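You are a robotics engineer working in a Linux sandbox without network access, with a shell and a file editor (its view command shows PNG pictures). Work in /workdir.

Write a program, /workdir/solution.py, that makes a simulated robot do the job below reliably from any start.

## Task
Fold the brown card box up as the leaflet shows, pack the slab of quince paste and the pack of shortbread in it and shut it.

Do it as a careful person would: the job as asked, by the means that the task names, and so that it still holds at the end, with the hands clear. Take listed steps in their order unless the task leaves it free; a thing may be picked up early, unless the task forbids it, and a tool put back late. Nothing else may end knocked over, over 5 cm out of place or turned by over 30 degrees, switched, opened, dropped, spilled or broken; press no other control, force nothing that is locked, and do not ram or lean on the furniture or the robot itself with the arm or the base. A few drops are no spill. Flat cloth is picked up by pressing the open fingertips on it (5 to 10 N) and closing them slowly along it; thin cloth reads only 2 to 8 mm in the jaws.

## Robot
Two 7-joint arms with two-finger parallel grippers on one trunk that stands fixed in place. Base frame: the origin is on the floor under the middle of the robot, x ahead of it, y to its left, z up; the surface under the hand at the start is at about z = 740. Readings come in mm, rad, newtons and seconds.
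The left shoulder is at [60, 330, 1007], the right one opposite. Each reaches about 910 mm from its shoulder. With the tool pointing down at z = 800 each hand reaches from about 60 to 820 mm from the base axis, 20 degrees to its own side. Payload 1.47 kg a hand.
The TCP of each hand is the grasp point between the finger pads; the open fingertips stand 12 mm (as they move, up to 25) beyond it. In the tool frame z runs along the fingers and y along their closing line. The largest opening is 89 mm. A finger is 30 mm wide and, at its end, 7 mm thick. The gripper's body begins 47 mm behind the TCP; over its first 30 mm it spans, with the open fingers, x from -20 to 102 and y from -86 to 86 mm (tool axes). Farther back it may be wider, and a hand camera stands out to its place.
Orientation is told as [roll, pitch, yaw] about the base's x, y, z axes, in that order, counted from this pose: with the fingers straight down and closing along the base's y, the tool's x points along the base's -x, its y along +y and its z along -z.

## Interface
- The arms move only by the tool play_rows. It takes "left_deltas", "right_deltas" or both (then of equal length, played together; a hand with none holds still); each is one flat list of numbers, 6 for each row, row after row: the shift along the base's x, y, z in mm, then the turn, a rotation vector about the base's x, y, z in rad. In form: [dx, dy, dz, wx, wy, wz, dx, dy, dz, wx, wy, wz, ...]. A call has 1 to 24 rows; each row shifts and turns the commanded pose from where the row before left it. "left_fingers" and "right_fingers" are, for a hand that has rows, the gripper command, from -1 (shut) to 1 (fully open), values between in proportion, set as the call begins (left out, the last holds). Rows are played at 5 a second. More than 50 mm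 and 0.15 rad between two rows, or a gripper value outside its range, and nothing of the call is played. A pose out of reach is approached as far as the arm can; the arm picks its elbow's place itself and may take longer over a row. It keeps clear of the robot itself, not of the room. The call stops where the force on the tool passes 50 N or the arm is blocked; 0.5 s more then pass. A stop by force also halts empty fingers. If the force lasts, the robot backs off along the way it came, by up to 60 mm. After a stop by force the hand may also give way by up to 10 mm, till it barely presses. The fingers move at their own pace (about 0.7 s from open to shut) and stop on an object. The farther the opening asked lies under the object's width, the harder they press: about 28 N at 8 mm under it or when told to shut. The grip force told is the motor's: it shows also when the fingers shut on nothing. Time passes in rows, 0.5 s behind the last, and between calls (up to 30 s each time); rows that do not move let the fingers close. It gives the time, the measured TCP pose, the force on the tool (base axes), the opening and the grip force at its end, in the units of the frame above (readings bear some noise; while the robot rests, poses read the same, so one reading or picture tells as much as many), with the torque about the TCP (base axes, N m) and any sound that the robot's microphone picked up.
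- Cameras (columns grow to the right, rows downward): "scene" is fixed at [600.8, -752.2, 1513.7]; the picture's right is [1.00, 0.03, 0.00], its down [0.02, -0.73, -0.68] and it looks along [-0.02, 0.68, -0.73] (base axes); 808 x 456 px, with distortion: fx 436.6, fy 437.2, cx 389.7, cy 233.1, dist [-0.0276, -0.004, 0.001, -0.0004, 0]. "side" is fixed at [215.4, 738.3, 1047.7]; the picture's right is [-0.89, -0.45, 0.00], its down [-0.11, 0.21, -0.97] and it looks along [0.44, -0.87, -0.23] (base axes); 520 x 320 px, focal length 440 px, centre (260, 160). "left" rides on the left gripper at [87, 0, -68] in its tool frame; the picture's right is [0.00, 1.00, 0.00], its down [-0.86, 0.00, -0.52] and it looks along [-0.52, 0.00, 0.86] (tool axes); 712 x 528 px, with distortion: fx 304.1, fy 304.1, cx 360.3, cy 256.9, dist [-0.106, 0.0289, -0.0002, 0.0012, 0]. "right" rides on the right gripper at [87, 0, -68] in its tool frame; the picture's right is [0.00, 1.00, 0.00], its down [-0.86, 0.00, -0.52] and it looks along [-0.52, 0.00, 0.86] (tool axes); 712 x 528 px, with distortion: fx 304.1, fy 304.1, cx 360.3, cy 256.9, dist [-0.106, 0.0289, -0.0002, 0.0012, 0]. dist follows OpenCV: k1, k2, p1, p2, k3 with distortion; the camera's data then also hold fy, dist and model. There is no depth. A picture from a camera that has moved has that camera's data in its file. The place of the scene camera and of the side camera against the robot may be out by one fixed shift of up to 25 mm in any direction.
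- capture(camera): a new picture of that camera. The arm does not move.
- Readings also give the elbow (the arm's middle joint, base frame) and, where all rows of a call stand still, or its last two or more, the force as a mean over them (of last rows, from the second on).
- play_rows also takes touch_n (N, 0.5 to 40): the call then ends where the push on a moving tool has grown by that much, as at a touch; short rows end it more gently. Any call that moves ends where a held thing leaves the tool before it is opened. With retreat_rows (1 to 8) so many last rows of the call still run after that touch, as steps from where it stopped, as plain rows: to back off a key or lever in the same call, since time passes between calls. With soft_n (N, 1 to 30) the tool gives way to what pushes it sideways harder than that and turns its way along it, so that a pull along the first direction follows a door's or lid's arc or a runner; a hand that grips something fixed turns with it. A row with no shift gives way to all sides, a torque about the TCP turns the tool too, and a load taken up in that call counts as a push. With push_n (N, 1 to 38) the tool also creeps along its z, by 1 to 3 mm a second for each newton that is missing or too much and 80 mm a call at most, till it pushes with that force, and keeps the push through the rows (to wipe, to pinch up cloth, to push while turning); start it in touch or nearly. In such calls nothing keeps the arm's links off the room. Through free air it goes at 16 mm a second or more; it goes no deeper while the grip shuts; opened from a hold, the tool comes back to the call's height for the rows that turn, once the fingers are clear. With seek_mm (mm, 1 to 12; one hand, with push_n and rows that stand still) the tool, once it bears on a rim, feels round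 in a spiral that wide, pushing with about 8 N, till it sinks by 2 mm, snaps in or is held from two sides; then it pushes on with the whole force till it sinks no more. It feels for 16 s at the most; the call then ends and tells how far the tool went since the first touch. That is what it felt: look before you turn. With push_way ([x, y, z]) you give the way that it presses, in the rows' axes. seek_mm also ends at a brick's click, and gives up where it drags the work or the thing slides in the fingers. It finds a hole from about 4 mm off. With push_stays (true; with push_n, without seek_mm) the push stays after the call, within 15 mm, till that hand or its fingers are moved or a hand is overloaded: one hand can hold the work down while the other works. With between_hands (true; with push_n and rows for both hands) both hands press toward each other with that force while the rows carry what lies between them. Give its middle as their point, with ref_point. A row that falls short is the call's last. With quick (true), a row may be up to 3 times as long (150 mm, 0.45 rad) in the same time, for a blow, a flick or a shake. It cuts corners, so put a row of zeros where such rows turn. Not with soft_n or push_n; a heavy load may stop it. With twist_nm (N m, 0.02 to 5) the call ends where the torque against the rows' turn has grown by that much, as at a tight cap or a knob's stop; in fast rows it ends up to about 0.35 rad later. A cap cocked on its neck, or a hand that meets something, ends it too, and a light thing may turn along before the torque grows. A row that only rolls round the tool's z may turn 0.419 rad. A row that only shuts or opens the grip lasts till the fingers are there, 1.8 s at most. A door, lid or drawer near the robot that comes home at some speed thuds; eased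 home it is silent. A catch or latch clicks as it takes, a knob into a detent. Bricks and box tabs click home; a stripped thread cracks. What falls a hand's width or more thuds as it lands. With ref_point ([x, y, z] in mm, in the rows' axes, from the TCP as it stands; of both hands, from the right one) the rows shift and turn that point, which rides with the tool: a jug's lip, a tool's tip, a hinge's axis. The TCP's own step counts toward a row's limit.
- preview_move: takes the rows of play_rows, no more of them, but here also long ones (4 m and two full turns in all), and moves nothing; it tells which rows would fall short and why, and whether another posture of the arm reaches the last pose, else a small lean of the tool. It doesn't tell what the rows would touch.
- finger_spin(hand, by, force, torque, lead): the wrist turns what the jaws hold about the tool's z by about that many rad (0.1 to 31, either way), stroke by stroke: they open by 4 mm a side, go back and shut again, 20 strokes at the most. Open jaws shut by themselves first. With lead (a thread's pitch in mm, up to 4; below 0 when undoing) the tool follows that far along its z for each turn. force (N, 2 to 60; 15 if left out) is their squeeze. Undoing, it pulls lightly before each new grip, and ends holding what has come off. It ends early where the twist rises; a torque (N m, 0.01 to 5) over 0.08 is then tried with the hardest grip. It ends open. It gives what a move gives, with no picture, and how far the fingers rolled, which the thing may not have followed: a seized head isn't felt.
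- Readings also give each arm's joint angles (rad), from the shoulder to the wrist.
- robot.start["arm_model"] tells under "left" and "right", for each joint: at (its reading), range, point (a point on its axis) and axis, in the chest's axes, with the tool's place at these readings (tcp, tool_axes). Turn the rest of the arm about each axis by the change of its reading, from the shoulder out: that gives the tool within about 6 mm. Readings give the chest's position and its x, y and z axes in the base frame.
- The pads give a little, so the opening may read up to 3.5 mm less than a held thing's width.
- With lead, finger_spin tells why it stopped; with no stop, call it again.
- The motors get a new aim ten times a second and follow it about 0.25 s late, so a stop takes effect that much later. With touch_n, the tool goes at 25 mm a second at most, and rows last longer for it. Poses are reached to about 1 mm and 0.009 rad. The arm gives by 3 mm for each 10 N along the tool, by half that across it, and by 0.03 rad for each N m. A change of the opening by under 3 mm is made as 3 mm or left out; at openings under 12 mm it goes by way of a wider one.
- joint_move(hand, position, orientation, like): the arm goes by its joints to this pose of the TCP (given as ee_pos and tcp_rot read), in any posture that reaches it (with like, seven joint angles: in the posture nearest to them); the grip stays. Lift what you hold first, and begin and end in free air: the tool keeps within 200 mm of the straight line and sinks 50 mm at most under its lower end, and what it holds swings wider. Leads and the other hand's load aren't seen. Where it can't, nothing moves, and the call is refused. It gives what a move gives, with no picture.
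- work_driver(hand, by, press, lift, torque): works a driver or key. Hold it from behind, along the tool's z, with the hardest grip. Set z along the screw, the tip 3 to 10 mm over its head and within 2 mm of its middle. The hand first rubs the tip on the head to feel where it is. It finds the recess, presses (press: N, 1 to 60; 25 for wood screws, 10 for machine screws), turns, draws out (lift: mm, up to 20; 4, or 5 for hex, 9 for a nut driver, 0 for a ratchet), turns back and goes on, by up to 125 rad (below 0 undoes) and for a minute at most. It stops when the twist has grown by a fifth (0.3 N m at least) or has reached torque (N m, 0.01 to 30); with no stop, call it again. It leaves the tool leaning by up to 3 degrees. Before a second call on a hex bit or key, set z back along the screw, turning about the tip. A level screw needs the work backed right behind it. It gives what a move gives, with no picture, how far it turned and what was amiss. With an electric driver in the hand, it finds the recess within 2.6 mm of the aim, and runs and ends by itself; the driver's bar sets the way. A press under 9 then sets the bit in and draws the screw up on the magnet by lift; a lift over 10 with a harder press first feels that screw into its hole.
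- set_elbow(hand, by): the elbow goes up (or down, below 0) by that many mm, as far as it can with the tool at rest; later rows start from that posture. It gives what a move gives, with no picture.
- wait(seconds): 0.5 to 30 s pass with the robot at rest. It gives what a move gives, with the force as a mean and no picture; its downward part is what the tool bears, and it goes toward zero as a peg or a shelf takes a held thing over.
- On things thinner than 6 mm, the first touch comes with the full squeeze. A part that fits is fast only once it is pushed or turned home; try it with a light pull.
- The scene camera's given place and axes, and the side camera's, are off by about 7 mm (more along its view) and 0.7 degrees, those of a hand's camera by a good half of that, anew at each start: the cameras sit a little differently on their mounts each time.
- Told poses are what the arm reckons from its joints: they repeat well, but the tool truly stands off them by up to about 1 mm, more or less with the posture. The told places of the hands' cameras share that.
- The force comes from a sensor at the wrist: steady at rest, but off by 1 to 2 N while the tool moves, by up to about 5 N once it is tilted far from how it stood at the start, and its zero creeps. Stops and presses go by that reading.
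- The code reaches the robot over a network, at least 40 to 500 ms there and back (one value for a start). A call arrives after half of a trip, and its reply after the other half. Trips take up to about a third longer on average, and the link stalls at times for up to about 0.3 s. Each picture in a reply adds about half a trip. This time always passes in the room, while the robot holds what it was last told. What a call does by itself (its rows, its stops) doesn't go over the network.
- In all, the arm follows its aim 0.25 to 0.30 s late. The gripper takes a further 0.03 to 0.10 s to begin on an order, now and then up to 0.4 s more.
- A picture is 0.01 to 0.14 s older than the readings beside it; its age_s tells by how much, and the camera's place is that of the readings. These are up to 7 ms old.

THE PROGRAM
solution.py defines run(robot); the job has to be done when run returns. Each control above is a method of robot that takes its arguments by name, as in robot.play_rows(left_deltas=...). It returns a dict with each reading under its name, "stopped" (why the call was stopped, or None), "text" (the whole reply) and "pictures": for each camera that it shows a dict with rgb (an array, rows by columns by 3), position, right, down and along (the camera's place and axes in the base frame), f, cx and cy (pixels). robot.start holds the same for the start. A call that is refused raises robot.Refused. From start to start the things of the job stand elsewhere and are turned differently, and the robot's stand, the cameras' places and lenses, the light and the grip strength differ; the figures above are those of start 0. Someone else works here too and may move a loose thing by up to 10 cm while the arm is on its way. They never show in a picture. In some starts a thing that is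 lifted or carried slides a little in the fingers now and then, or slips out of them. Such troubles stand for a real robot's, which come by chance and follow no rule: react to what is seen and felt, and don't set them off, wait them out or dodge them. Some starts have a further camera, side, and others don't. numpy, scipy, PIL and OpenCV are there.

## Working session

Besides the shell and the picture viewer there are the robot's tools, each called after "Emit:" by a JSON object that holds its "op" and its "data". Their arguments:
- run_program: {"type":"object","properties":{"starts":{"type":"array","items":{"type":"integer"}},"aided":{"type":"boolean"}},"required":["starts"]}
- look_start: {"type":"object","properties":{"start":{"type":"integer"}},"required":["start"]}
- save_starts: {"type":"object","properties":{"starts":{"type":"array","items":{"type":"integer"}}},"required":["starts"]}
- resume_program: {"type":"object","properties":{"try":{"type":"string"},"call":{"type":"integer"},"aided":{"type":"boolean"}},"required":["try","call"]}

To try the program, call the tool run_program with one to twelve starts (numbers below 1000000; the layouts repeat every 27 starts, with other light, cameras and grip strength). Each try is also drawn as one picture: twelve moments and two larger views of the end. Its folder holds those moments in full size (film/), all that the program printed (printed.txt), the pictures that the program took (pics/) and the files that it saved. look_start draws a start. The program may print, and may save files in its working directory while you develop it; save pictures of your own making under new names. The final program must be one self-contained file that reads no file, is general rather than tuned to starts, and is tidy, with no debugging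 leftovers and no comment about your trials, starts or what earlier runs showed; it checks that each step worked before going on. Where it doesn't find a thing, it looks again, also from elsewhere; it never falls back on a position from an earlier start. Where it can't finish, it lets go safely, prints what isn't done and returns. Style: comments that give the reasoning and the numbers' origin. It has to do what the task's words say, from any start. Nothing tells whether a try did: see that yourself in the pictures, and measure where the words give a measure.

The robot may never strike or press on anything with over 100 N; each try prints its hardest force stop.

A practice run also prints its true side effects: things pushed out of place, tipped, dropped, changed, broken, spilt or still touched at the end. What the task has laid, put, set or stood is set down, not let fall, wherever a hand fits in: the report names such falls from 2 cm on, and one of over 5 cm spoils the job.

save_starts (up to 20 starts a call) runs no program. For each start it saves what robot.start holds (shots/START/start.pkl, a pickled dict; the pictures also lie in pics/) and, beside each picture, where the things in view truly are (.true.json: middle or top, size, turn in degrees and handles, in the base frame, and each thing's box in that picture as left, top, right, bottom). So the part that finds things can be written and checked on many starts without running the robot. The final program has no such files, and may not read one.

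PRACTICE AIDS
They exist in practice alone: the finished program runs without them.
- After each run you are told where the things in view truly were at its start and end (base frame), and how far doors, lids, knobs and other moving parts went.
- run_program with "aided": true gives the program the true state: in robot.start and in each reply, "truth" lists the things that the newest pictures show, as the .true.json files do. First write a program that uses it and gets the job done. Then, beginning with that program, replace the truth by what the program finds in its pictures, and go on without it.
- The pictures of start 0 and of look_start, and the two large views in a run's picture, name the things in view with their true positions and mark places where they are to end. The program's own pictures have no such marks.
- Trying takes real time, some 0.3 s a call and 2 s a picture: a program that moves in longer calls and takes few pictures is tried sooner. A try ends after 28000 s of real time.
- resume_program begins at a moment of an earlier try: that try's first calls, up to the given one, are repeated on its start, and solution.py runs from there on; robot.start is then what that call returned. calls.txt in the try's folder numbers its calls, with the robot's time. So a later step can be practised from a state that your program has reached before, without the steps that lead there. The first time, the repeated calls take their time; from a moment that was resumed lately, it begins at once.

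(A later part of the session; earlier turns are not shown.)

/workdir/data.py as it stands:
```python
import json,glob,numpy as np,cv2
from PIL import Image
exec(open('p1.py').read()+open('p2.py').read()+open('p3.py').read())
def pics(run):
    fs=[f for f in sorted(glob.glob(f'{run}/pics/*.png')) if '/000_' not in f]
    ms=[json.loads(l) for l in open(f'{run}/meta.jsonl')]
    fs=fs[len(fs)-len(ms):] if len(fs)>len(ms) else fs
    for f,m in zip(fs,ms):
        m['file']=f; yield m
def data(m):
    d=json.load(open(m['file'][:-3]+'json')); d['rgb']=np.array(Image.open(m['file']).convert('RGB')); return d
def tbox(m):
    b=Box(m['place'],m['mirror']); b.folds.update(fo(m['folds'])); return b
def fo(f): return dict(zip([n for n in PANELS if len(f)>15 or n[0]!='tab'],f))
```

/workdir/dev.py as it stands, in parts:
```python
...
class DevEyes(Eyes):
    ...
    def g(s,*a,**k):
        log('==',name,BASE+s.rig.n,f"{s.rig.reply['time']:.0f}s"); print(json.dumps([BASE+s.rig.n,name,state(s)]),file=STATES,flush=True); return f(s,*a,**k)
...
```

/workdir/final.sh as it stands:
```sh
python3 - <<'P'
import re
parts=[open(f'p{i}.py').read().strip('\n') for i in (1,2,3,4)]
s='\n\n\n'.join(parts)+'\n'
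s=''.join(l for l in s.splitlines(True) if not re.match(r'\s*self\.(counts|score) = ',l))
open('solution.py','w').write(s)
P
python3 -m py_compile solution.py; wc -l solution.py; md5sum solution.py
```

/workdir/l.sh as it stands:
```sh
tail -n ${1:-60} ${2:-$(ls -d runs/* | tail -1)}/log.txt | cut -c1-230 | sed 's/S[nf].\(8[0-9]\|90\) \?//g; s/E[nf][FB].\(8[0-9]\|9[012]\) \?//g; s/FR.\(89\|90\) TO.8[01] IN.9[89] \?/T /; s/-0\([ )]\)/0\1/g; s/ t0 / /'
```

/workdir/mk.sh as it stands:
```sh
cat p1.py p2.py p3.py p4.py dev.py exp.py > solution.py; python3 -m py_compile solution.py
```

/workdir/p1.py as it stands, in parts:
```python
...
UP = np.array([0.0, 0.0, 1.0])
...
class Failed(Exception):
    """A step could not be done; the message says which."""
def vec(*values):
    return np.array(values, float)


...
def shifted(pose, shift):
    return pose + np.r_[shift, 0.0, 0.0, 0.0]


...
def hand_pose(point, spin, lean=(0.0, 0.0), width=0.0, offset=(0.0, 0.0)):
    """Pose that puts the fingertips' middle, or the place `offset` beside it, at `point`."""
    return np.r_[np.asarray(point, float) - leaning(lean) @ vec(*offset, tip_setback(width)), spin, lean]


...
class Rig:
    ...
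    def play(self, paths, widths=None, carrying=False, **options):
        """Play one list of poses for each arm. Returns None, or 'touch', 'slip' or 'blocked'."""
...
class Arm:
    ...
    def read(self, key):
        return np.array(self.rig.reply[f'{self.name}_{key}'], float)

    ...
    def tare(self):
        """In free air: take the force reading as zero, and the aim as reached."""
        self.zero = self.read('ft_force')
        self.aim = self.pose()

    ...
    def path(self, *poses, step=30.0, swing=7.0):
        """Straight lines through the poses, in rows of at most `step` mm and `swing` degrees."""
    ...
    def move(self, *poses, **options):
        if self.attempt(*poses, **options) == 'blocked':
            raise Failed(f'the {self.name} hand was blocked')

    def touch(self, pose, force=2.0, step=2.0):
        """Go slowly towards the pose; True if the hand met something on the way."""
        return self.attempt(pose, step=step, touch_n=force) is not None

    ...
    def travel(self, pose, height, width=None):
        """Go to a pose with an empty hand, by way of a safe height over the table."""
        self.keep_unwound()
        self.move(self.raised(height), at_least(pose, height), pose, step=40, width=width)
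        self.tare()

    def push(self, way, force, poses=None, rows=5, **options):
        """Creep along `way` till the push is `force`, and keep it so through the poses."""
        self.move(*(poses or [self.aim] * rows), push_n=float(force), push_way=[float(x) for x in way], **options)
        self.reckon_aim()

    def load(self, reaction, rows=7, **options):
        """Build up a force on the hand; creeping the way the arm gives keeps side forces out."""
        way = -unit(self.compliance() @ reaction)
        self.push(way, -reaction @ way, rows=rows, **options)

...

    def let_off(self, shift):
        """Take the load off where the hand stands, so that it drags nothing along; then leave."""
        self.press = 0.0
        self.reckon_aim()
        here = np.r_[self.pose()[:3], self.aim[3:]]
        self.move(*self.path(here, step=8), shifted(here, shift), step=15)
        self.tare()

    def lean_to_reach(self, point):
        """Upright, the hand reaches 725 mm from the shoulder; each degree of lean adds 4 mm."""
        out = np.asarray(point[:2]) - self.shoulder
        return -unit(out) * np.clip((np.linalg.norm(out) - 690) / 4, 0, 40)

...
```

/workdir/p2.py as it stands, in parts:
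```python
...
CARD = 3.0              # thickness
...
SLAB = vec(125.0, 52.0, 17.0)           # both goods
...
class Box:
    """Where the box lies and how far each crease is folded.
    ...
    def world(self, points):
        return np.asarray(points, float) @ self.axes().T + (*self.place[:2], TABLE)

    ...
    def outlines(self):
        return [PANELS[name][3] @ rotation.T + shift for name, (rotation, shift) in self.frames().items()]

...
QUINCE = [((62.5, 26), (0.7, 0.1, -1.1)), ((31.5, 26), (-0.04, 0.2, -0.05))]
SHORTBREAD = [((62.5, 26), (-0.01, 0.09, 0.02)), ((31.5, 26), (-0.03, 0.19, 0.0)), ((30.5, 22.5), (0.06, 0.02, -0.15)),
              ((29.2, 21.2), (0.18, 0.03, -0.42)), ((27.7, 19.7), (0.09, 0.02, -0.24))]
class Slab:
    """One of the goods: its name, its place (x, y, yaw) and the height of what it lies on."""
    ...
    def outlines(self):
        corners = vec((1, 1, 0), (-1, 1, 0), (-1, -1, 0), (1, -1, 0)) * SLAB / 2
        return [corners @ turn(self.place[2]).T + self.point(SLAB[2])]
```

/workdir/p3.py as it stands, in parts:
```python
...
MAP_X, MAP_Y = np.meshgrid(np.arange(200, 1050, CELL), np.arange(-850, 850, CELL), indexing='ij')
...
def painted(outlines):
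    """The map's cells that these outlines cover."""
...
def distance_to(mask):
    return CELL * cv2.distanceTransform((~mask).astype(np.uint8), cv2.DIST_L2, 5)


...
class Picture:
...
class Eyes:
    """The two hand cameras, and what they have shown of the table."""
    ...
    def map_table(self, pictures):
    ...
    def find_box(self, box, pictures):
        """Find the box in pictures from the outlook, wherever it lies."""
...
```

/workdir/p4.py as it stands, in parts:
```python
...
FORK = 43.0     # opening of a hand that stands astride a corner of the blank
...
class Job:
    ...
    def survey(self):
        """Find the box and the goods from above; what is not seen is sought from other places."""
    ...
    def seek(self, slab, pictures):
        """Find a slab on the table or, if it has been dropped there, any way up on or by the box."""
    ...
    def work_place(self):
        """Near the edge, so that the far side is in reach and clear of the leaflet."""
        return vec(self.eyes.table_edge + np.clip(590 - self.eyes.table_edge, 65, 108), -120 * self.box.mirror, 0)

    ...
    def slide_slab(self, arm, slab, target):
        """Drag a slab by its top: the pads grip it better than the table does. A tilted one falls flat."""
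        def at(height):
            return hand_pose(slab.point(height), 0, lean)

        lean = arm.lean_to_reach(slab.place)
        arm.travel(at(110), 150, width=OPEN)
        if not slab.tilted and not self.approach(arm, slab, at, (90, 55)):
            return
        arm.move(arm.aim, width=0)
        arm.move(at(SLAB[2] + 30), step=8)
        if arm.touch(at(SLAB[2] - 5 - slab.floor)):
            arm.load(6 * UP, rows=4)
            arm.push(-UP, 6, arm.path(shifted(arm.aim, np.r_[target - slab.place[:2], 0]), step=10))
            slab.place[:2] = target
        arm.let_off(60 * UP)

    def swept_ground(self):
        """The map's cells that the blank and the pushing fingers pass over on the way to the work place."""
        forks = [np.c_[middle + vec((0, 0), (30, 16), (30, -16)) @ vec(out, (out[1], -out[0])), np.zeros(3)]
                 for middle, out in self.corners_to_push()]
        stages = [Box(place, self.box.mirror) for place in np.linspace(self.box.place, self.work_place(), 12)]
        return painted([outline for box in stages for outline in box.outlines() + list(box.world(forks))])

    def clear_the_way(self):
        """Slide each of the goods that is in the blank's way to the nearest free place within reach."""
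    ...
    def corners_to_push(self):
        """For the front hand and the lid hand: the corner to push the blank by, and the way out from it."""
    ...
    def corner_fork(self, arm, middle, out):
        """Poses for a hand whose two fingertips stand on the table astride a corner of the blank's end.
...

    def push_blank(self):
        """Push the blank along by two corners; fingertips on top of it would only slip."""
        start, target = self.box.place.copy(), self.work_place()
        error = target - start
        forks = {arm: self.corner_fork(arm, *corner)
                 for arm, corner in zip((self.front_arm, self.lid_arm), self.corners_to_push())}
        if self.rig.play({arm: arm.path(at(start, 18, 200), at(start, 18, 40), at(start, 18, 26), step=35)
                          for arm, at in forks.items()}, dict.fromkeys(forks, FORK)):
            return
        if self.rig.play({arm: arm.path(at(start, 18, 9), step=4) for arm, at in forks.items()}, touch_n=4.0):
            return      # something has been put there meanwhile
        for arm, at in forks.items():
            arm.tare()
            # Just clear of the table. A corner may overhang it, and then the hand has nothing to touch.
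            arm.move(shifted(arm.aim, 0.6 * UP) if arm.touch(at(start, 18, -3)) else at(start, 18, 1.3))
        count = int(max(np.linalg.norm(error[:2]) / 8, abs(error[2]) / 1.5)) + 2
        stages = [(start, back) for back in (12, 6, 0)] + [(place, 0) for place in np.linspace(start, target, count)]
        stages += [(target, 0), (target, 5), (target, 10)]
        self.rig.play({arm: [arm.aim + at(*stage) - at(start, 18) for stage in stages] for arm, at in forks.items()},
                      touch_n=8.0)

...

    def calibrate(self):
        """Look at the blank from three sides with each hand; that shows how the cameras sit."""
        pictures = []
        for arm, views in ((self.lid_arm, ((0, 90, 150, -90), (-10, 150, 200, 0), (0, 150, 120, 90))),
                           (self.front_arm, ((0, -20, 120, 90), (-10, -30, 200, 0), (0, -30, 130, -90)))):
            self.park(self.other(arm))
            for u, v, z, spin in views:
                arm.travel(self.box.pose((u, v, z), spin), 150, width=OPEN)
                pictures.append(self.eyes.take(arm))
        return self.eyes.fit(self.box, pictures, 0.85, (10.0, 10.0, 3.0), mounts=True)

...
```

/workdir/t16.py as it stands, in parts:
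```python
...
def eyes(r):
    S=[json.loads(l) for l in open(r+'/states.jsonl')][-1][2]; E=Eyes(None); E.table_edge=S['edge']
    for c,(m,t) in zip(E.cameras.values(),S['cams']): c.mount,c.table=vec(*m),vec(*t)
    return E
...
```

```bash
cd /workdir && cat > t21.py <<'P'
import sys,pickle,os
exec(open('data.py').read()); exec(open('p4.py').read())
out={}
for run in sorted(glob.glob('runs/0[5-9]*'))[::-1]:
    n=int(run.split('start')[1]); 
    if int(run[5:8])<51: continue
    if not os.path.exists(run+'/calls.txt'): continue
    fs=[f for f in sorted(glob.glob(f'{run}/pics/*.png')) if '/000_' not in f][:2]
    if len(fs)<2 or not fs[0].endswith('008_left.png') : continue
    if n%27 in out: continue
    j=Job.__new__(Job); j.eyes=Eyes(None); j.goods=[Slab('q',QUINCE),Slab('s',SHORTBREAD)]; j.box=Box(); j.packed=[]
    P=[Picture(data({'file':f}),j.eyes.cameras[c]) for f,c in zip(fs,('left','right'))]
    j.eyes.map_table(P); ok=j.eyes.find_box(j.box,P); s=[j.seek(g,P) for g in j.goods]
    out[n%27]=dict(run=run,place=j.box.place,mirror=j.box.mirror,edge=j.eyes.table_edge,bare=j.eyes.bare,goods=[g.place for g in j.goods],files=fs,cams=[(c.mount,c.table) for c in j.eyes.cameras.values()])
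    print(n%27,run,ok,j.box.place.round(),j.eyes.table_edge,flush=True)
pickle.dump(out,open('surveys.pkl','wb')); print(sorted(set(range(27))-set(out)))
P
python3 t21.py | sort -n
```

```text
0 runs/074_start108 True [606. -80.   7.] 454.0
[14, 18, 19, 24, 25, 26]
1 runs/075_start109 True [578. -37.  -7.] 410.0
2 runs/076_start110 True [645.   8.  34.] 406.0
3 runs/075_start111 True [615. -26.  -6.] 454.0
4 runs/074_start112 True [ 571. -258.    3.] 354.0
5 runs/062_start59 True [ 569. -203.    7.] 414.0
6 runs/075_start114 True [649. -85.  39.] 454.0
7 runs/075_start115 True [601. -88. -15.] 454.0
8 runs/075_start116 True [653. -16.  10.] 454.0
9 runs/062_start63 True [ 517. -193.   12.] 354.0
10 runs/064_start91 True [ 570. -193.   17.] 402.0
11 runs/064_start65 True [601. -82. -16.] 454.0
12 runs/075_start120 True [646.  40.   1.] 458.0
13 runs/064_start67 True [605.  47. -11.] 450.0
15 runs/062_start96 True [602. -14. -15.] 458.0
16 runs/062_start70 True [ 578. -250.  -15.] 410.0
17 runs/074_start125 True [ 562. -122.    1.] 410.0
20 runs/065_start74 True [ 540. -181.    9.] 406.0
21 runs/065_start75 True [632. -94.   8.] 354.0
22 runs/065_start76 True [655. -34.  -4.] 454.0
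23 runs/070_start77 True [507.  45.  16.] 354.0
```

```bash
cd /workdir && for r in 048_start14 055_start45 051_start45 051_start46 054_start46 048_start24 051_start52 050_start26 048_start26; do echo $r $(ls runs/$r/pics | grep png | grep -v '^000' | head -4); done
sed -i "s/if int(run\[5:8\])<51: continue/if int(run[5:8])<48: continue/; s/glob.glob('runs\/0\[5-9\]\*')/glob.glob('runs\/0[4-9]*')/; s/not fs\[0\].endswith('008_left.png') /not (fs[0].endswith('left.png') and fs[1].endswith('right.png') and int(os.path.basename(fs[0])[:3])<14)/" t21.py; python3 t21.py | sort -n | egrep '^(14|18|19|24|25|26|\[)'
```

```text
048_start14 005_left.png 006_right.png 010_left.png 012_left.png
055_start45 007_left.png 008_right.png 012_left.png 014_left.png
051_start45 007_left.png 008_right.png 012_left.png 014_left.png
051_start46 007_left.png 008_right.png 012_left.png 014_left.png
054_start46 174_right.png 181_left.png 206_left.png 224_left.png
048_start24 005_left.png 006_right.png 010_left.png 013_left.png
051_start52 007_left.png 008_right.png 019_left.png 020_right.png
050_start26 007_left.png 008_right.png 012_left.png 014_left.png
048_start26 005_left.png 006_right.png 010_left.png 012_left.png
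[]
14 runs/048_start14 True [651.  77. -21.] 454.0
18 runs/055_start45 True [611. -90. -42.] 402.0
19 runs/051_start46 True [625.  54. -20.] 406.0
24 runs/048_start24 True [ 487. -181.   11.] 358.0
25 runs/051_start52 True [ 584. -140.    2.] 402.0
26 runs/050_start26 True [ 636. -245.   16.] 506.0
```

```bash
cd /workdir && cat > t22.py <<'P'
import sys,pickle,os
exec(open('data.py').read()); exec(open('p4.py').read())
S=pickle.load(open('surveys.pkl','rb')); tiles=[]
for k in sorted(S):
    s=S[k]; j=Job.__new__(Job); j.eyes=Eyes(None); j.goods=[Slab('q',QUINCE),Slab('s',SHORTBREAD)]; j.box=Box(s['place'],s['mirror']); j.packed=[]
    j.eyes.bare,j.eyes.table_edge=s['bare'],s['edge']
    for g,p in zip(j.goods,s['goods']): g.place=p
    im=np.zeros(MAP_X.shape+(3,),np.uint8); im[s['bare']]=(200,200,150)
    sw=j.swept_ground(); im[sw]=im[sw]//2+(0,0,100)
    im[painted(j.box.outlines())]=(150,100,60)
    for middle,out in j.corners_to_push():
        side=vec(out[1],-out[0]); q=[middle+a*out+b*side for a,b in((3,-29),(33,-29),(33,29),(3,29))]
        m=painted([j.box.world(np.c_[q,np.zeros(4)])]); im[m]=np.where(s['bare'][m][:,None],(0,200,0),(255,0,0))
    im=np.ascontiguousarray(im[::-1,::-1][:190,60:-60]); cv2.putText(im,str(k),(3,14),0,.5,(255,255,255)); tiles.append(im)
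tiles+=[tiles[0]*0]*(30-len(tiles))
Image.fromarray(np.vstack([np.hstack(tiles[i:i+5]) for i in range(0,30,5)])).save('m.png')
P
python3 t22.py
```

```text
(no output)
```

View /workdir/m.png

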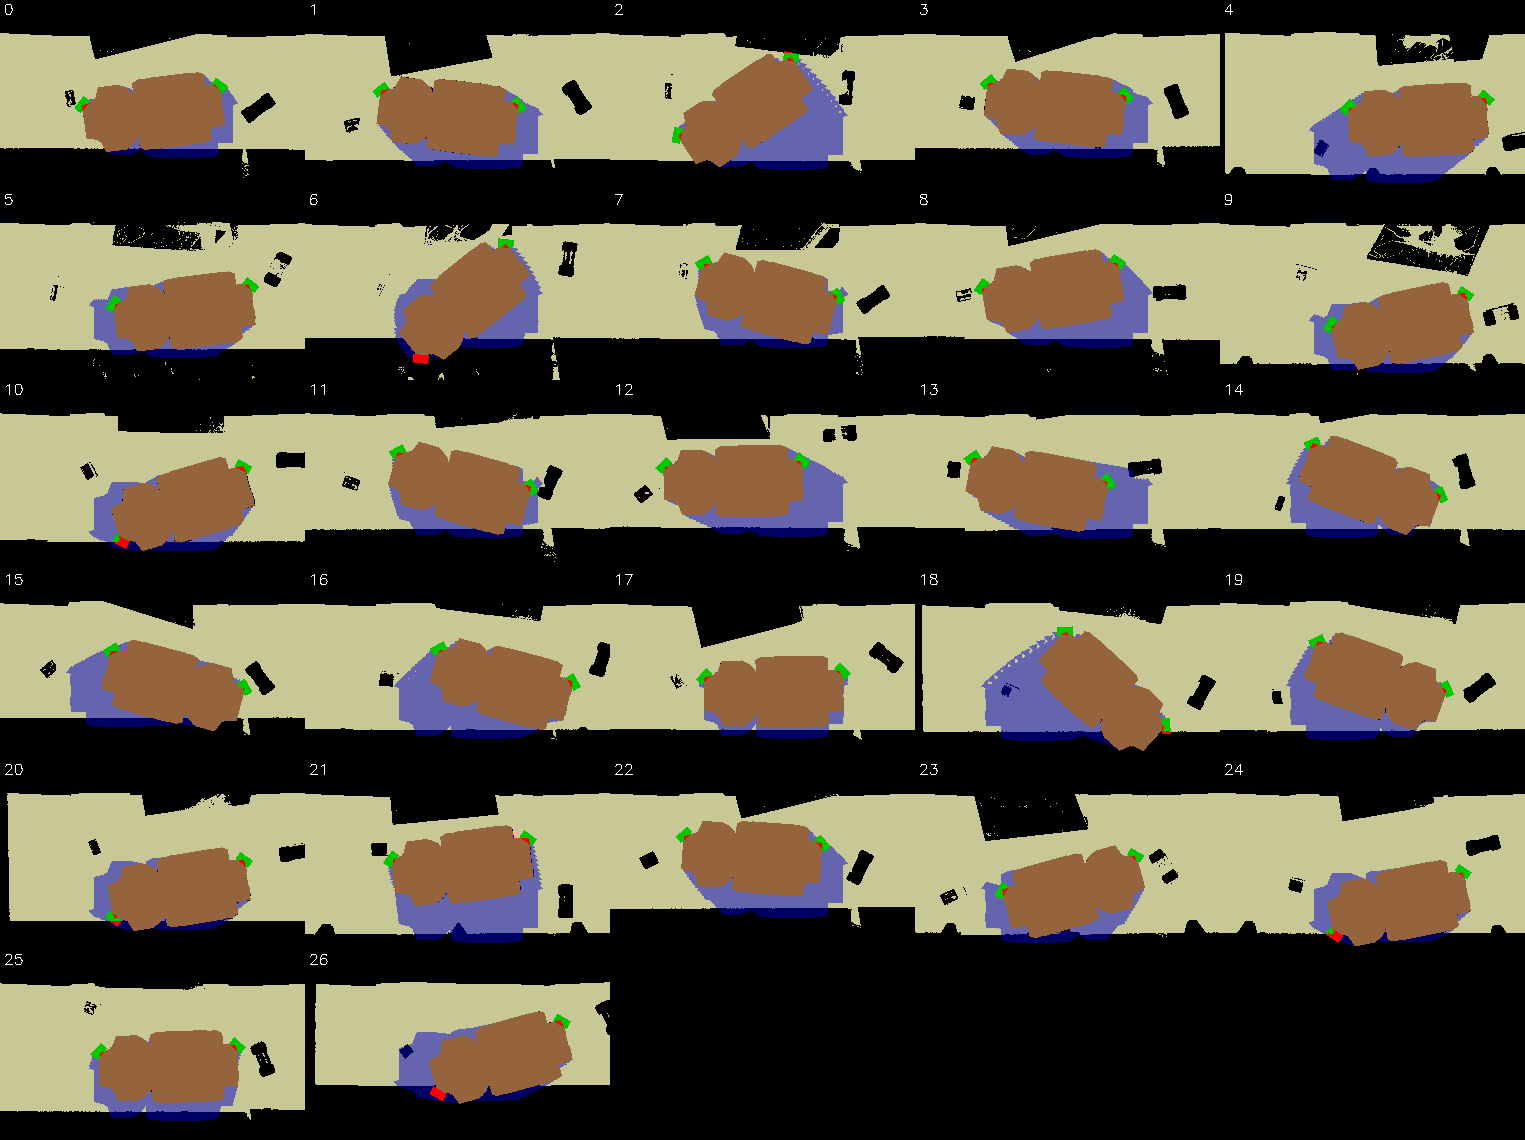

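```bash
cd /workdir && cat > t23.py <<'P'
import sys,pickle,os
exec(open('data.py').read()); exec(open('p4.py').read())
S=pickle.load(open('surveys.pkl','rb')); tiles=[]
for k in sorted(S):
    s=S[k]; j=Job.__new__(Job); j.eyes=Eyes(None); j.goods=[Slab('q',QUINCE),Slab('s',SHORTBREAD)]; j.box=Box(s['place'],s['mirror']); j.packed=[]
    j.eyes.bare,j.eyes.table_edge=s['bare'],s['edge']
    for g,p in zip(j.goods,s['goods']): g.place=p
    known=distance_to(painted(j.box.outlines()+[o for g in j.goods for o in g.outlines()]))<14
    taken=~(s['bare']|known)&(MAP_X>j.box.place[0])
    r=[]
    for middle,out in j.corners_to_push():
        x,y,_=j.box.world((*(middle+18*out),0)); d=np.hypot(MAP_X-x,MAP_Y-y)[taken]; d.sort(); r+=[int(d[0]),int(d[5])]
    print(k,r,end=' | ')
P
python3 t23.py
```

```text
0 [198, 202, 191, 196] | 1 [219, 224, 70, 77] | 2 [15, 18, 396, 396] | 3 [244, 246, 136, 142] | 4 [155, 158, 209, 214] | 5 [175, 196, 234, 235] | 6 [31, 35, 459, 467] | 7 [197, 200, 141, 147] | 8 [152, 152, 196, 203] | 9 [72, 76, 302, 307] | 10 [160, 166, 441, 443] | 11 [275, 276, 152, 152] | 12 [158, 165, 105, 109] | 13 [268, 269, 165, 165] | 14 [90, 95, 317, 320] | 15 [177, 179, 315, 321] | 16 [281, 286, 159, 161] | 17 [261, 263, 116, 120] | 18 [78, 82, 411, 414] | 19 [161, 161, 263, 268] | 20 [219, 221, 433, 439] | 21 [154, 160, 138, 143] | 22 [173, 175, 157, 161] | 23 [204, 206, 220, 226] | 24 [301, 303, 459, 460] | 25 [240, 241, 257, 260] | 26 [149, 151, 446, 446] | 
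```

```bash
cd /workdir && python3 - <<'P'
s=open('p1.py').read()
old='''    def let_off(self, shift):'''
new='''    def drag(self, lowest, force, shift):
        """Go down on a thing, press on it and draw it along by a level shift; False if nothing is there."""
        touched = self.touch(lowest)
        if touched:
            self.load(force * UP, rows=4)
            self.push(-UP, force, self.path(shifted(self.aim, np.r_[shift, 0]), step=10))
        self.let_off(60 * UP)
        return touched

    def let_off(self, shift):'''
assert old in s
s=s.replace(old,new); open('p1.py','w').write(s)

s=open('p4.py').read()
old=s[s.index("        if arm.touch(at(SLAB[2] - 5 - slab.floor)):"):s.index("    def swept_ground")]
new='''        if arm.drag(at(SLAB[2] - 5 - slab.floor), 6, target - slab.place[:2]):
            slab.place[:2] = target

'''
s=s.replace(old,new)
old=s[s.index("    def push_blank(self):"):s.index("    def calibrate(self):")]
new='''    def corners_are_free(self):
        """Whether nothing stands within 50 mm of the pushing hands' places; their fingers take up 33."""
        known = painted(self.box.outlines() + [outline for slab in self.goods for outline in slab.outlines()])
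        taken = ~self.eyes.bare & (distance_to(known) > 14) & (MAP_X > self.box.place[0])
        places = self.box.world([(*(middle + 18 * out), 0) for middle, out in self.corners_to_push()])
        return all((taken & (np.hypot(MAP_X - x, MAP_Y - y) < 50)).sum() < 4 for x, y, _ in places)

    def draw_blank(self):
        """Draw the blank's farther end away from what stands behind it. This is rough: the fingertips slip."""
        ends = {self.front_arm: self.box.world((0, -115, CARD)), self.lid_arm: self.box.world((0, 240, CARD))}
        arm, point = max(ends.items(), key=lambda end: end[1][0])
        pose = hand_pose(point, 0, arm.lean_to_reach(point))
        arm.travel(shifted(pose, 25 * UP), 150, width=0)
        arm.drag(shifted(pose, -6 * UP), 10, vec(-np.clip(point[0] - self.eyes.table_edge - 60, 0, 110), 0))

    def push_blank(self):
        """Push the blank to the work place by two corners; False if a hand met something on its way down."""
        start, target = self.box.place.copy(), self.work_place()
        error = target - start
        forks = {arm: self.corner_fork(arm, *corner)
                 for arm, corner in zip((self.front_arm, self.lid_arm), self.corners_to_push())}
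        if self.rig.play({arm: arm.path(at(start, 18, 200), at(start, 18, 40), at(start, 18, 26), step=35)
                          for arm, at in forks.items()}, dict.fromkeys(forks, FORK)):
            return False
        if self.rig.play({arm: arm.path(at(start, 18, 9), step=4) for arm, at in forks.items()}, touch_n=4.0):
            return False
        for arm, at in forks.items():
            arm.tare()
            touched = arm.touch(at(start, 18, -3))
            if arm.pose()[2] > at(start, 18, CARD + 1)[2]:
                return False
            # Just clear of the table. A corner may overhang it, and then the hand has nothing to touch.
            arm.move(shifted(arm.aim, 0.6 * UP) if touched else at(start, 18, 1.3))
        count = int(max(np.linalg.norm(error[:2]) / 8, abs(error[2]) / 1.5)) + 2
        stages = [(start, back) for back in (12, 6, 0)] + [(place, 0) for place in np.linspace(start, target, count)]
        stages += [(target, 0), (target, 5), (target, 10)]
        self.rig.play({arm: [arm.aim + at(*stage) - at(start, 18) for stage in stages] for arm, at in forks.items()},
                      touch_n=8.0)
        return True

    def place_blank(self):
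        hindered = False
        for slack in (1, 1, 1, 1, 1, 1.5, 2, 2.5, 2.5):
            self.clear_the_way()
            if np.all(abs(self.work_place() - self.box.place) < slack * vec(6, 15, 2)):
                return
            if hindered or not self.corners_are_free():
                self.draw_blank()
                hindered = False
            else:
                hindered = not self.push_blank()
            self.survey()
        raise Failed('the blank could not be slid to the work place')

'''
s=s.replace(old,new); open('p4.py','w').write(s)
P
cat > exp.py <<'P'

def _steps(s): return [('find', s.find_all), ('ready', s.get_ready)]
Job.steps=_steps
P
sh mk.sh; cat >> t23.py <<'P'
print()
for k in sorted(S):
    s=S[k]; j.box=Box(s['place'],s['mirror']); j.eyes.bare,j.eyes.table_edge=s['bare'],s['edge']
    for g,p in zip(j.goods,s['goods']): g.place=p
    if not j.corners_are_free(): print('not free',k)
P
python3 t23.py | tail -n +2
```

```text
not free 2
not free 6
```

Emit:
{"op": "run_program", "data": {"starts": [110,87], "aided": true}}

```text
start 110: the program ran to its end; ended at 183 s after 73 calls; force stops 0; side effects: none; picture: runs/077_start110/film.png
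truly, at the start (base frame, mm): brown card box middle [645.0, 9.0, 741.0], turned 34.0 degrees; slab of quince paste middle [696.0, -336.0, 748.0], turned -7.0 degrees; brown card box inside top [644.0, 10.0, 743.0], turned 34.0 degrees; pack of shortbread middle [682.0, 365.0, 748.0], turned 0.0 degrees; brown card box left front ear middle [613.0, -148.0, 741.0], turned to -0.0 degrees (shut 90.0, open 0.0); brown card box left side middle [550.0, -55.0, 741.0], turned to -0.0 degrees (shut 90.0, open 0.0); brown card box wall top middle [726.0, -112.0, 741.0], turned to -0.0 degrees (shut 90.0, open 0.0); brown card box front wall middle [708.0, -86.0, 741.0], turned to -0.0 degrees (shut 90.0, open 0.0); brown card box inner wall middle [742.0, -137.0, 741.0], turned to -0.0 degrees (shut 90.0, open 0.0); brown card box left back ear middle [488.0, 39.0, 741.0], turned to 0.0 degrees (shut 90.0, open 0.0); brown card box back wall middle [582.0, 104.0, 741.0], turned to -0.0 degrees (shut 90.0, open 0.0); brown card box right front ear middle [802.0, -22.0, 741.0], turned to -0.0 degrees (shut 90.0, open 0.0)
truly, at the end (base frame, mm): brown card box middle [515.0, -117.0, 742.0], turned 0.0 degrees; slab of quince paste middle [730.0, -376.0, 748.0], turned -7.0 degrees; brown card box inside top [515.0, -115.0, 743.0], turned 0.0 degrees; pack of shortbread middle [682.0, 365.0, 748.0], turned 0.0 degrees; brown card box front wall middle [515.0, -231.0, 742.0], turned to 0.0 degrees (shut 90.0, open 0.0); brown card box wall top middle [515.0, -262.0, 742.0], turned to -0.0 degrees (shut 90.0, open 0.0); brown card box left side middle [401.0, -117.0, 742.0], turned to 0.1 degrees (shut 90.0, open 0.0); brown card box right side middle [629.0, -117.0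, 742.0], turned to 0.0 degrees (shut 90.0, open 0.0); brown card box left front ear middle [401.0, -229.0, 742.0], turned to 0.1 degrees (shut 90.0, open 0.0); brown card box right front ear middle [629.0, -229.0, 742.0], turned to 0.1 degrees (shut 90.0, open 0.0); brown card box back wall middle [515.0, -2.0, 742.0], turned to -0.0 degrees (shut 90.0, open 0.0); brown card box inner wall middle [515.0, -292.0, 742.0], turned to -0.0 degrees (shut 90.0, open 0.0); brown card box left back ear middle [401.0, -4.0, 742.0], turned to 0.0 degrees (shut 90.0, open 0.0); brown card box right back ear middle [629.0, -4.0, 742.0], turned to 0.0 degrees (shut 90.0, open 0.0); brown card box lid flap middle [515.0, 211.0, 742.0], turned to -0.0 degrees (shut 90.0, open 0.0); brown card box lid middle [515.0, 107.0, 742.0], turned to 0.0 degrees (shut 90.0, open 0.0)
truly, parts that move: brown card box left front ear turns from 90 (shut) to 0 (open) degrees: -0 at the start, -0 to 0.1 on the way, 0.1 at the end; brown card box left side turns from 90 (shut) to 0 (open) degrees: -0 at the start, -0 to 0.1 on the way, 0.1 at the end; brown card box wall top turns from 90 (shut) to 0 (open) degrees: -0 at the start, -0.1 to 0.2 on the way, -0 at the end; brown card box front wall turns from 90 (shut) to 0 (open) degrees: -0 at the start, -0 to -0 on the way, 0 at the end; brown card box inner wall turns from 90 (shut) to 0 (open) degrees: -0 at the start, -0 to 0.1 on the way, -0 at the end; brown card box left back ear turns from 90 (shut) to 0 (open) degrees: 0 at the start, 0 to 0 on the way, 0 at the end; brown card box back wall turns from 90 (shut) to 0 (open) degrees: -0 at the start, -0 to -0 on the way, -0 at the end; brown card box right front ear turns from 90 (shut) to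 0 (open) degrees: -0 at the start, -0 to 0.1 on the way, 0.1 at the end

start 87: the program ran to its end; ended at 201 s after 69 calls; force stops 0; side effects: none; picture: runs/077_start87/film.png
truly, at the start (base frame, mm): brown card box middle [647.0, -84.0, 741.0], turned 39.0 degrees; slab of quince paste middle [766.0, -441.0, 748.0], turned 172.0 degrees; brown card box inside top [646.0, -82.0, 743.0], turned 39.0 degrees; pack of shortbread middle [647.0, 301.0, 748.0], turned 156.0 degrees; brown card box lid middle [506.0, 90.0, 741.0], turned to -0.0 degrees (shut 90.0, open 0.0); brown card box lid flap middle [441.0, 171.0, 741.0], turned to 0.0 degrees (shut 90.0, open 0.0); brown card box left lid wing middle [424.0, 28.0, 741.0], turned to 0.0 degrees (shut 90.0, open 0.0); brown card box right lid wing middle [585.0, 158.0, 741.0], turned to 0.0 degrees (shut 90.0, open 0.0); brown card box back wall middle [575.0, 5.0, 741.0], turned to -0.0 degrees (shut 90.0, open 0.0); brown card box left back ear middle [487.0, -68.0, 741.0], turned to 0.0 degrees (shut 90.0, open 0.0); brown card box right back ear middle [664.0, 76.0, 741.0], turned to 0.0 degrees (shut 90.0, open 0.0); brown card box left side middle [558.0, -155.0, 741.0], turned to 0.0 degrees (shut 90.0, open 0.0); brown card box right side middle [735.0, -12.0, 741.0], turned to -0.0 degrees (shut 90.0, open 0.0)
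truly, at the end (base frame, mm): brown card box middle [562.0, -121.0, 741.0], turned 0.0 degrees; slab of quince paste middle [766.0, -441.0, 748.0], turned 172.0 degrees; brown card box inside top [562.0, -119.0, 743.0], turned 0.0 degrees; pack of shortbread middle [647.0, 301.0, 748.0], turned 156.0 degrees; brown card box front wall middle [561.0, -235.0, 742.0], turned to 0.0 degrees (shut 90.0, open 0.0); brown card box wall top middle [561.0, -266.0, 742.0], turned to -0.0 degrees (shut 90.0, open 0.0); brown card box right side middle [676.0, -121.0, 742.0], turned to 0.1 degrees (shut 90.0, open 0.0); brown card box left side middle [447.0, -120.0, 742.0], turned to 0.4 degrees (shut 90.0, open 0.0); brown card box right front ear middle [675.0, -234.0, 742.0], turned to 0.2 degrees (shut 90.0, open 0.0); brown card box left front ear middle [447.0, -233.0, 742.0], turned to 0.1 degrees (shut 90.0, open 0.0); brown card box inner wall middle [561.0, -296.0, 741.0], turned to 0.0 degrees (shut 90.0, open 0.0); brown card box back wall middle [562.0, -7.0, 741.0], turned to -0.0 degrees (shut 90.0, open 0.0); brown card box right back ear middle [676.0, -9.0, 742.0], turned to 0.0 degrees (shut 90.0, open 0.0); brown card box left back ear middle [448.0, -8.0, 742.0], turned to -0.0 degrees (shut 90.0, open 0.0); brown card box lid flap middle [563.0, 207.0, 742.0], turned to 0.0 degrees (shut 90.0, open 0.0); brown card box lid middle [563.0, 102.0, 741.0], turned to 0.0 degrees (shut 90.0, open 0.0)
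truly, parts that move: brown card box lid turns from 90 (shut) to 0 (open) degrees: -0 at the start, -0 to 0.1 on the way, 0 at the end; brown card box lid flap turns from 90 (shut) to 0 (open) degrees: 0 at the start, 0 to 0 on the way, 0 at the end; brown card box left lid wing turns from 90 (shut) to 0 (open) degrees: 0 at the start, 0 to 0 on the way, 0 at the end; brown card box right lid wing turns from 90 (shut) to 0 (open) degrees: 0 at the start, 0 to 0.1 on the way, 0.1 at the end; brown card box back wall turns from 90 (shut) to 0 (open) degrees: -0 at the start, -0.1 to -0 on the way, -0 at the end; brown card box left back ear turns from 90 (shut) to 0 (open) degrees: 0 at the start, 0 to 0 on the way, -0 at the end; brown card box right back ear turns from 90 (shut) to 0 (open) degrees: 0 at the start, 0 to 0 on the way, 0 at the end; brown card box left side turns from 90 (shut) to 0 (open) degrees: 0 at the start, 0 to 0.4 on the way, 0.4 at the end
```

```bash
cd /workdir && for r in 110 87; do echo == $r; sh l.sh 200 runs/077_start$r | grep -v "slab \|approach\|slide_slab\|calibrate:\|park" | sed -n 8,75p | cut -c1-130; done
```

```text
== 110
== get_ready 7 14s
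19 survey:813 H(30 271 370) f(0 0 0) w89 F(-248 -144 370) f(0 -1 1) w0  
   fit True 546 559 moved 3.0 0.8 1.8 err 0.2 -0.6 0.0 
22 draw_blank:940 F(0 -116 27) f(0 0 0) w0  
23 draw_blank:941 F(1 -115 4) f(0 0 1) w0 TOUCH 
24 draw_blank:941 F(1 -115 4) f(-1 0 10) w0  
25 draw_blank:941 F(-89 -55 4) f(3 -2 8) w0  | 568 13 27 
26 draw_blank:941 F(-89 -55 63) f(0 0 0) w0  
27 survey:813 H(30 271 370) f(0 0 0) w89 F(-248 -145 370) f(0 -1 0) w0  
   fit True 532 544 moved 1.7 -0.5 -1.0 err -0.3 -0.1 0.1 
30 push_blank:949 H(-81 362 25) f(0 1 0) w42 F(89 -214 27) f(0 -1 0) w43  
31 push_blank:952 H(-80 361 8) f(0 1 0) w42 F(88 -213 10) f(0 0 0) w43  
32 push_blank:956 F(89 -215 2) f(-1 0 1) w43 TOUCH 
33 push_blank:960 F(89 -214 2) f(0 0 0) w43  
34 push_blank:956 H(-80 362 -4) f(0 0 0) w42  
35 push_blank:960 H(-80 362 0) f(0 0 0) w42  
36 push_blank:964 H(-44 318 1) f(1 -1 2) w43 F(-6 -250 4) f(0 -1 3) w43 TOUCH | 546 -38 16 
37 survey:813 H(65 233 368) f(0 -1 0) w42 F(-160 -212 370) f(0 -1 0) w43  | 546 -37 16 
   fit True 458 474 moved 1.6 -0.9 0.0 err -0.5 -0.5 0.0 
40 push_blank:949 H(-81 363 24) f(0 0 0) w42 F(88 -214 25) f(0 0 0) w43  
41 push_blank:952 H(-80 362 8) f(0 0 0) w42 F(89 -214 8) f(0 0 0) w43  
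42 push_blank:956 F(88 -214 0) f(0 0 0) w43 TOUCH 
43 push_blank:960 F(89 -214 0) f(0 0 0) w43  
44 push_blank:956 H(-80 363 -4) f(0 0 0) w42  
45 push_blank:960 H(-80 362 0) f(0 0 0) w43  
46 push_blank:964 H(-23 287 2) f(0 0 0) w42 F(-33 -282 0) f(0 0 0) w43 TOUCH | 511 -102 0 
47 survey:813 H(55 284 370) f(0 0 -1) w42 F(-83 -197 370) f(0 -1 0) w43  
   fit True 388 398 moved -1.6 -2.3 0.3 err -0.8 -0.4 0.1 
50 push_blank:949 H(-81 363 25) f(0 0 0) w42 F(-89 -214 25) f(0 0 0) w43  
51 push_blank:952 H(-80 362 8) f(0 0 0) w42 F(-88 -213 7) f(0 0 0) w43  
52 push_blank:956 F(-89 -214 0) f(0 0 1) w43 TOUCH 
53 push_blank:960 F(-89 -214 0) f(0 0 0) w43  
54 push_blank:956 H(-81 363 -1) f(0 0 1) w43 TOUCH 
55 push_blank:960 H(-80 363 -1) f(0 0 0) w42  
56 push_blank:964 H(-68 340 -1) f(0 0 0) w42 F(-81 -225 0) f(0 0 0) w43  | 515 -117 0 
57 survey:813 H(11 352 370) f(0 -1 0) w42 F(9 -148 370) f(0 0 0) w43  
   fit True 420 428 moved 2.1 -0.6 0.1 err -1.1 0.1 0.1 
== calibrate 59 145s
   fit True 818 843 moved 1.7 0.3 0.2 err 0.7 0.4 0.3 -0.8 1.1 -2.4 -0.1 -0.2 -0.5 1.0 -4.1 -1.8 -0.3 -0.0 0.1 
DONE | 515 -117 0  [([730.0, -376.0, 748.0], -7.0), ([682.0, 365.0, 748.0], 0.0)]
== 87
== get_ready 7 16s
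8 draw_blank:940 F(0 -115 28) f(0 0 0) w0  
9 draw_blank:941 F(0 -115 2) f(0 0 1) w0 TOUCH 
10 draw_blank:941 F(0 -115 2) f(0 0 9) w0  
11 draw_blank:941 F(-83 -48 2) f(3 -3 10) w0  | 570 -80 33 
12 draw_blank:941 F(-83 -48 62) f(0 0 0) w0  | 569 -80 32 
13 survey:813 H(115 342 370) f(0 0 0) w89 F(-200 -47 370) f(0 0 0) w0  
   fit True 377 388 moved 0.5 1.0 0.5 err -0.0 -4.8 0.1 
16 push_blank:949 H(-81 363 25) f(1 1 0) w43 F(88 -213 26) f(0 0 1) w43  
17 push_blank:952 H(-80 362 8) f(1 1 1) w43 F(88 -213 9) f(0 0 0) w43  
18 push_blank:956 F(89 -214 0) f(0 0 0) w43 TOUCH 
19 push_blank:960 F(89 -214 0) f(0 0 0) w43  
20 push_blank:956 H(-80 362 -4) f(0 0 0) w43  
21 push_blank:960 H(-81 363 0) f(0 0 0) w43  
22 push_blank:964 H(-22 349 0) f(0 0 0) w43 F(39 -218 2) f(0 0 3) w43 TOUCH | 568 -92 24 
23 survey:813 H(138 308 370) f(-1 -1 -1) w43 F(-129 -113 368) f(0 0 0) w43  | 567 -92 24 
   fit True 422 436 moved 2.1 1.6 -0.1 err 0.1 -5.0 0.1 
26 push_blank:949 H(-80 362 25) f(0 0 0) w43 F(88 -213 25) f(0 0 0) w43  
27 push_blank:952 H(-80 362 8) f(0 0 0) w43 F(89 -213 8) f(0 0 0) w43  
28 push_blank:956 F(89 -213 -1) f(0 0 0) w43 TOUCH 
29 push_blank:960 F(89 -213 -1) f(0 0 0) w43  
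30 push_blank:956 H(-80 363 -4) f(0 0 0) w43  
31 push_blank:960 H(-81 362 1) f(0 0 -1) w43  
32 push_blank:964 H(-46 350 2) f(1 0 2) w43 F(59 -209 1) f(-1 1 3) w43 TOUCH | 567 -97 21 
33 survey:813 H(97 337 369) f(0 -1 -1) w43 F(-105 -121 366) f(0 0 0) w43  
   fit True 423 439 moved 2.2 0.3 0.6 err 0.2 -5.2 0.1 
36 push_blank:949 H(-81 362 24) f(0 0 0) w43 F(89 -214 25) f(0 0 0) w43  
37 push_blank:952 H(-79 363 8) f(0 0 0) w43 F(88 -214 8) f(0 0 0) w43  
38 push_blank:956 F(89 -214 -1) f(0 0 1) w43 TOUCH 
39 push_blank:960 F(89 -214 -1) f(0 0 0) w43  
40 push_blank:956 H(-80 362 -4) f(0 0 0) w43  
41 push_blank:960 H(-81 362 -1) f(0 0 0) w43  
42 push_blank:964 H(8 346 1) f(-1 2 3) w43 F(21 -222 -1) f(0 0 0) w43 TOUCH | 561 -113 7 
43 survey:813 H(79 345 367) f(0 -1 -1) w43 F(-97 -123 369) f(0 0 0) w43  
   fit True 381 392 moved 0.6 0.3 -1.0 err -0.2 -5.1 0.0 
46 push_blank:949 H(-81 363 25) f(0 0 0) w43 F(89 -214 25) f(0 0 0) w43  
47 push_blank:952 H(-80 362 8) f(0 0 0) w43 F(88 -214 8) f(0 0 0) w43  
48 push_blank:956 F(89 -214 -1) f(0 0 0) w43 TOUCH 
49 push_blank:960 F(89 -214 -1) f(0 0 0) w43  
50 push_blank:956 H(-80 362 -1) f(0 0 1) w43 TOUCH 
51 push_blank:960 H(-80 362 -1) f(0 0 0) w43  
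52 push_blank:964 H(-30 362 0) f(0 0 0) w43 F(58 -218 -1) f(0 0 0) w43  | 562 -121 0 
53 survey:813 H(4 370 370) f(0 -1 -1) w43 F(-57 -125 369) f(0 0 0) w43  
   fit True 401 418 moved 1.4 1.5 -0.1 err -0.1 -5.9 0.1 
== calibrate 55 158s
   fit True 812 851 moved 0.4 5.6 0.0 err 0.3 -0.3 0.1 -4.9 1.6 -8.4 0.3 -0.2 -0.2 -2.6 1.0 -4.6 -0.1 0.2 0.0 
DONE | 562 -121 0  [([766.0, -441.0, 748.0], 172.0), ([647.0, 301.0, 748.0], 156.0)]
```

```bash
cd /workdir && python3 - <<'P'
s=open('p4.py').read()
old='''    def place_blank(self):
        hindered = False
        for slack in (1, 1, 1, 1, 1, 1.5, 2, 2.5, 2.5):
'''
new='''    def place_blank(self):
        """A push ends early where a fingertip rubs on the table, so it may take several; the last may be rougher."""
        hindered = False
        for slack in (1, 1, 1, 1, 1, 1, 1.5, 1.5, 2, 2, 2.5, 2.5):
'''
assert old in s
open('p4.py','w').write(s.replace(old,new))
P
: > exp.py; sh final.sh; awk 'length>120' solution.py | wc -l; mkdir -p old/v078 && cp p1.py p2.py p3.py p4.py solution.py old/v078/
```

```text
1526 solution.py
7a7da25cf55fa488ebcb865b8ed2fdbf  solution.py
0
```

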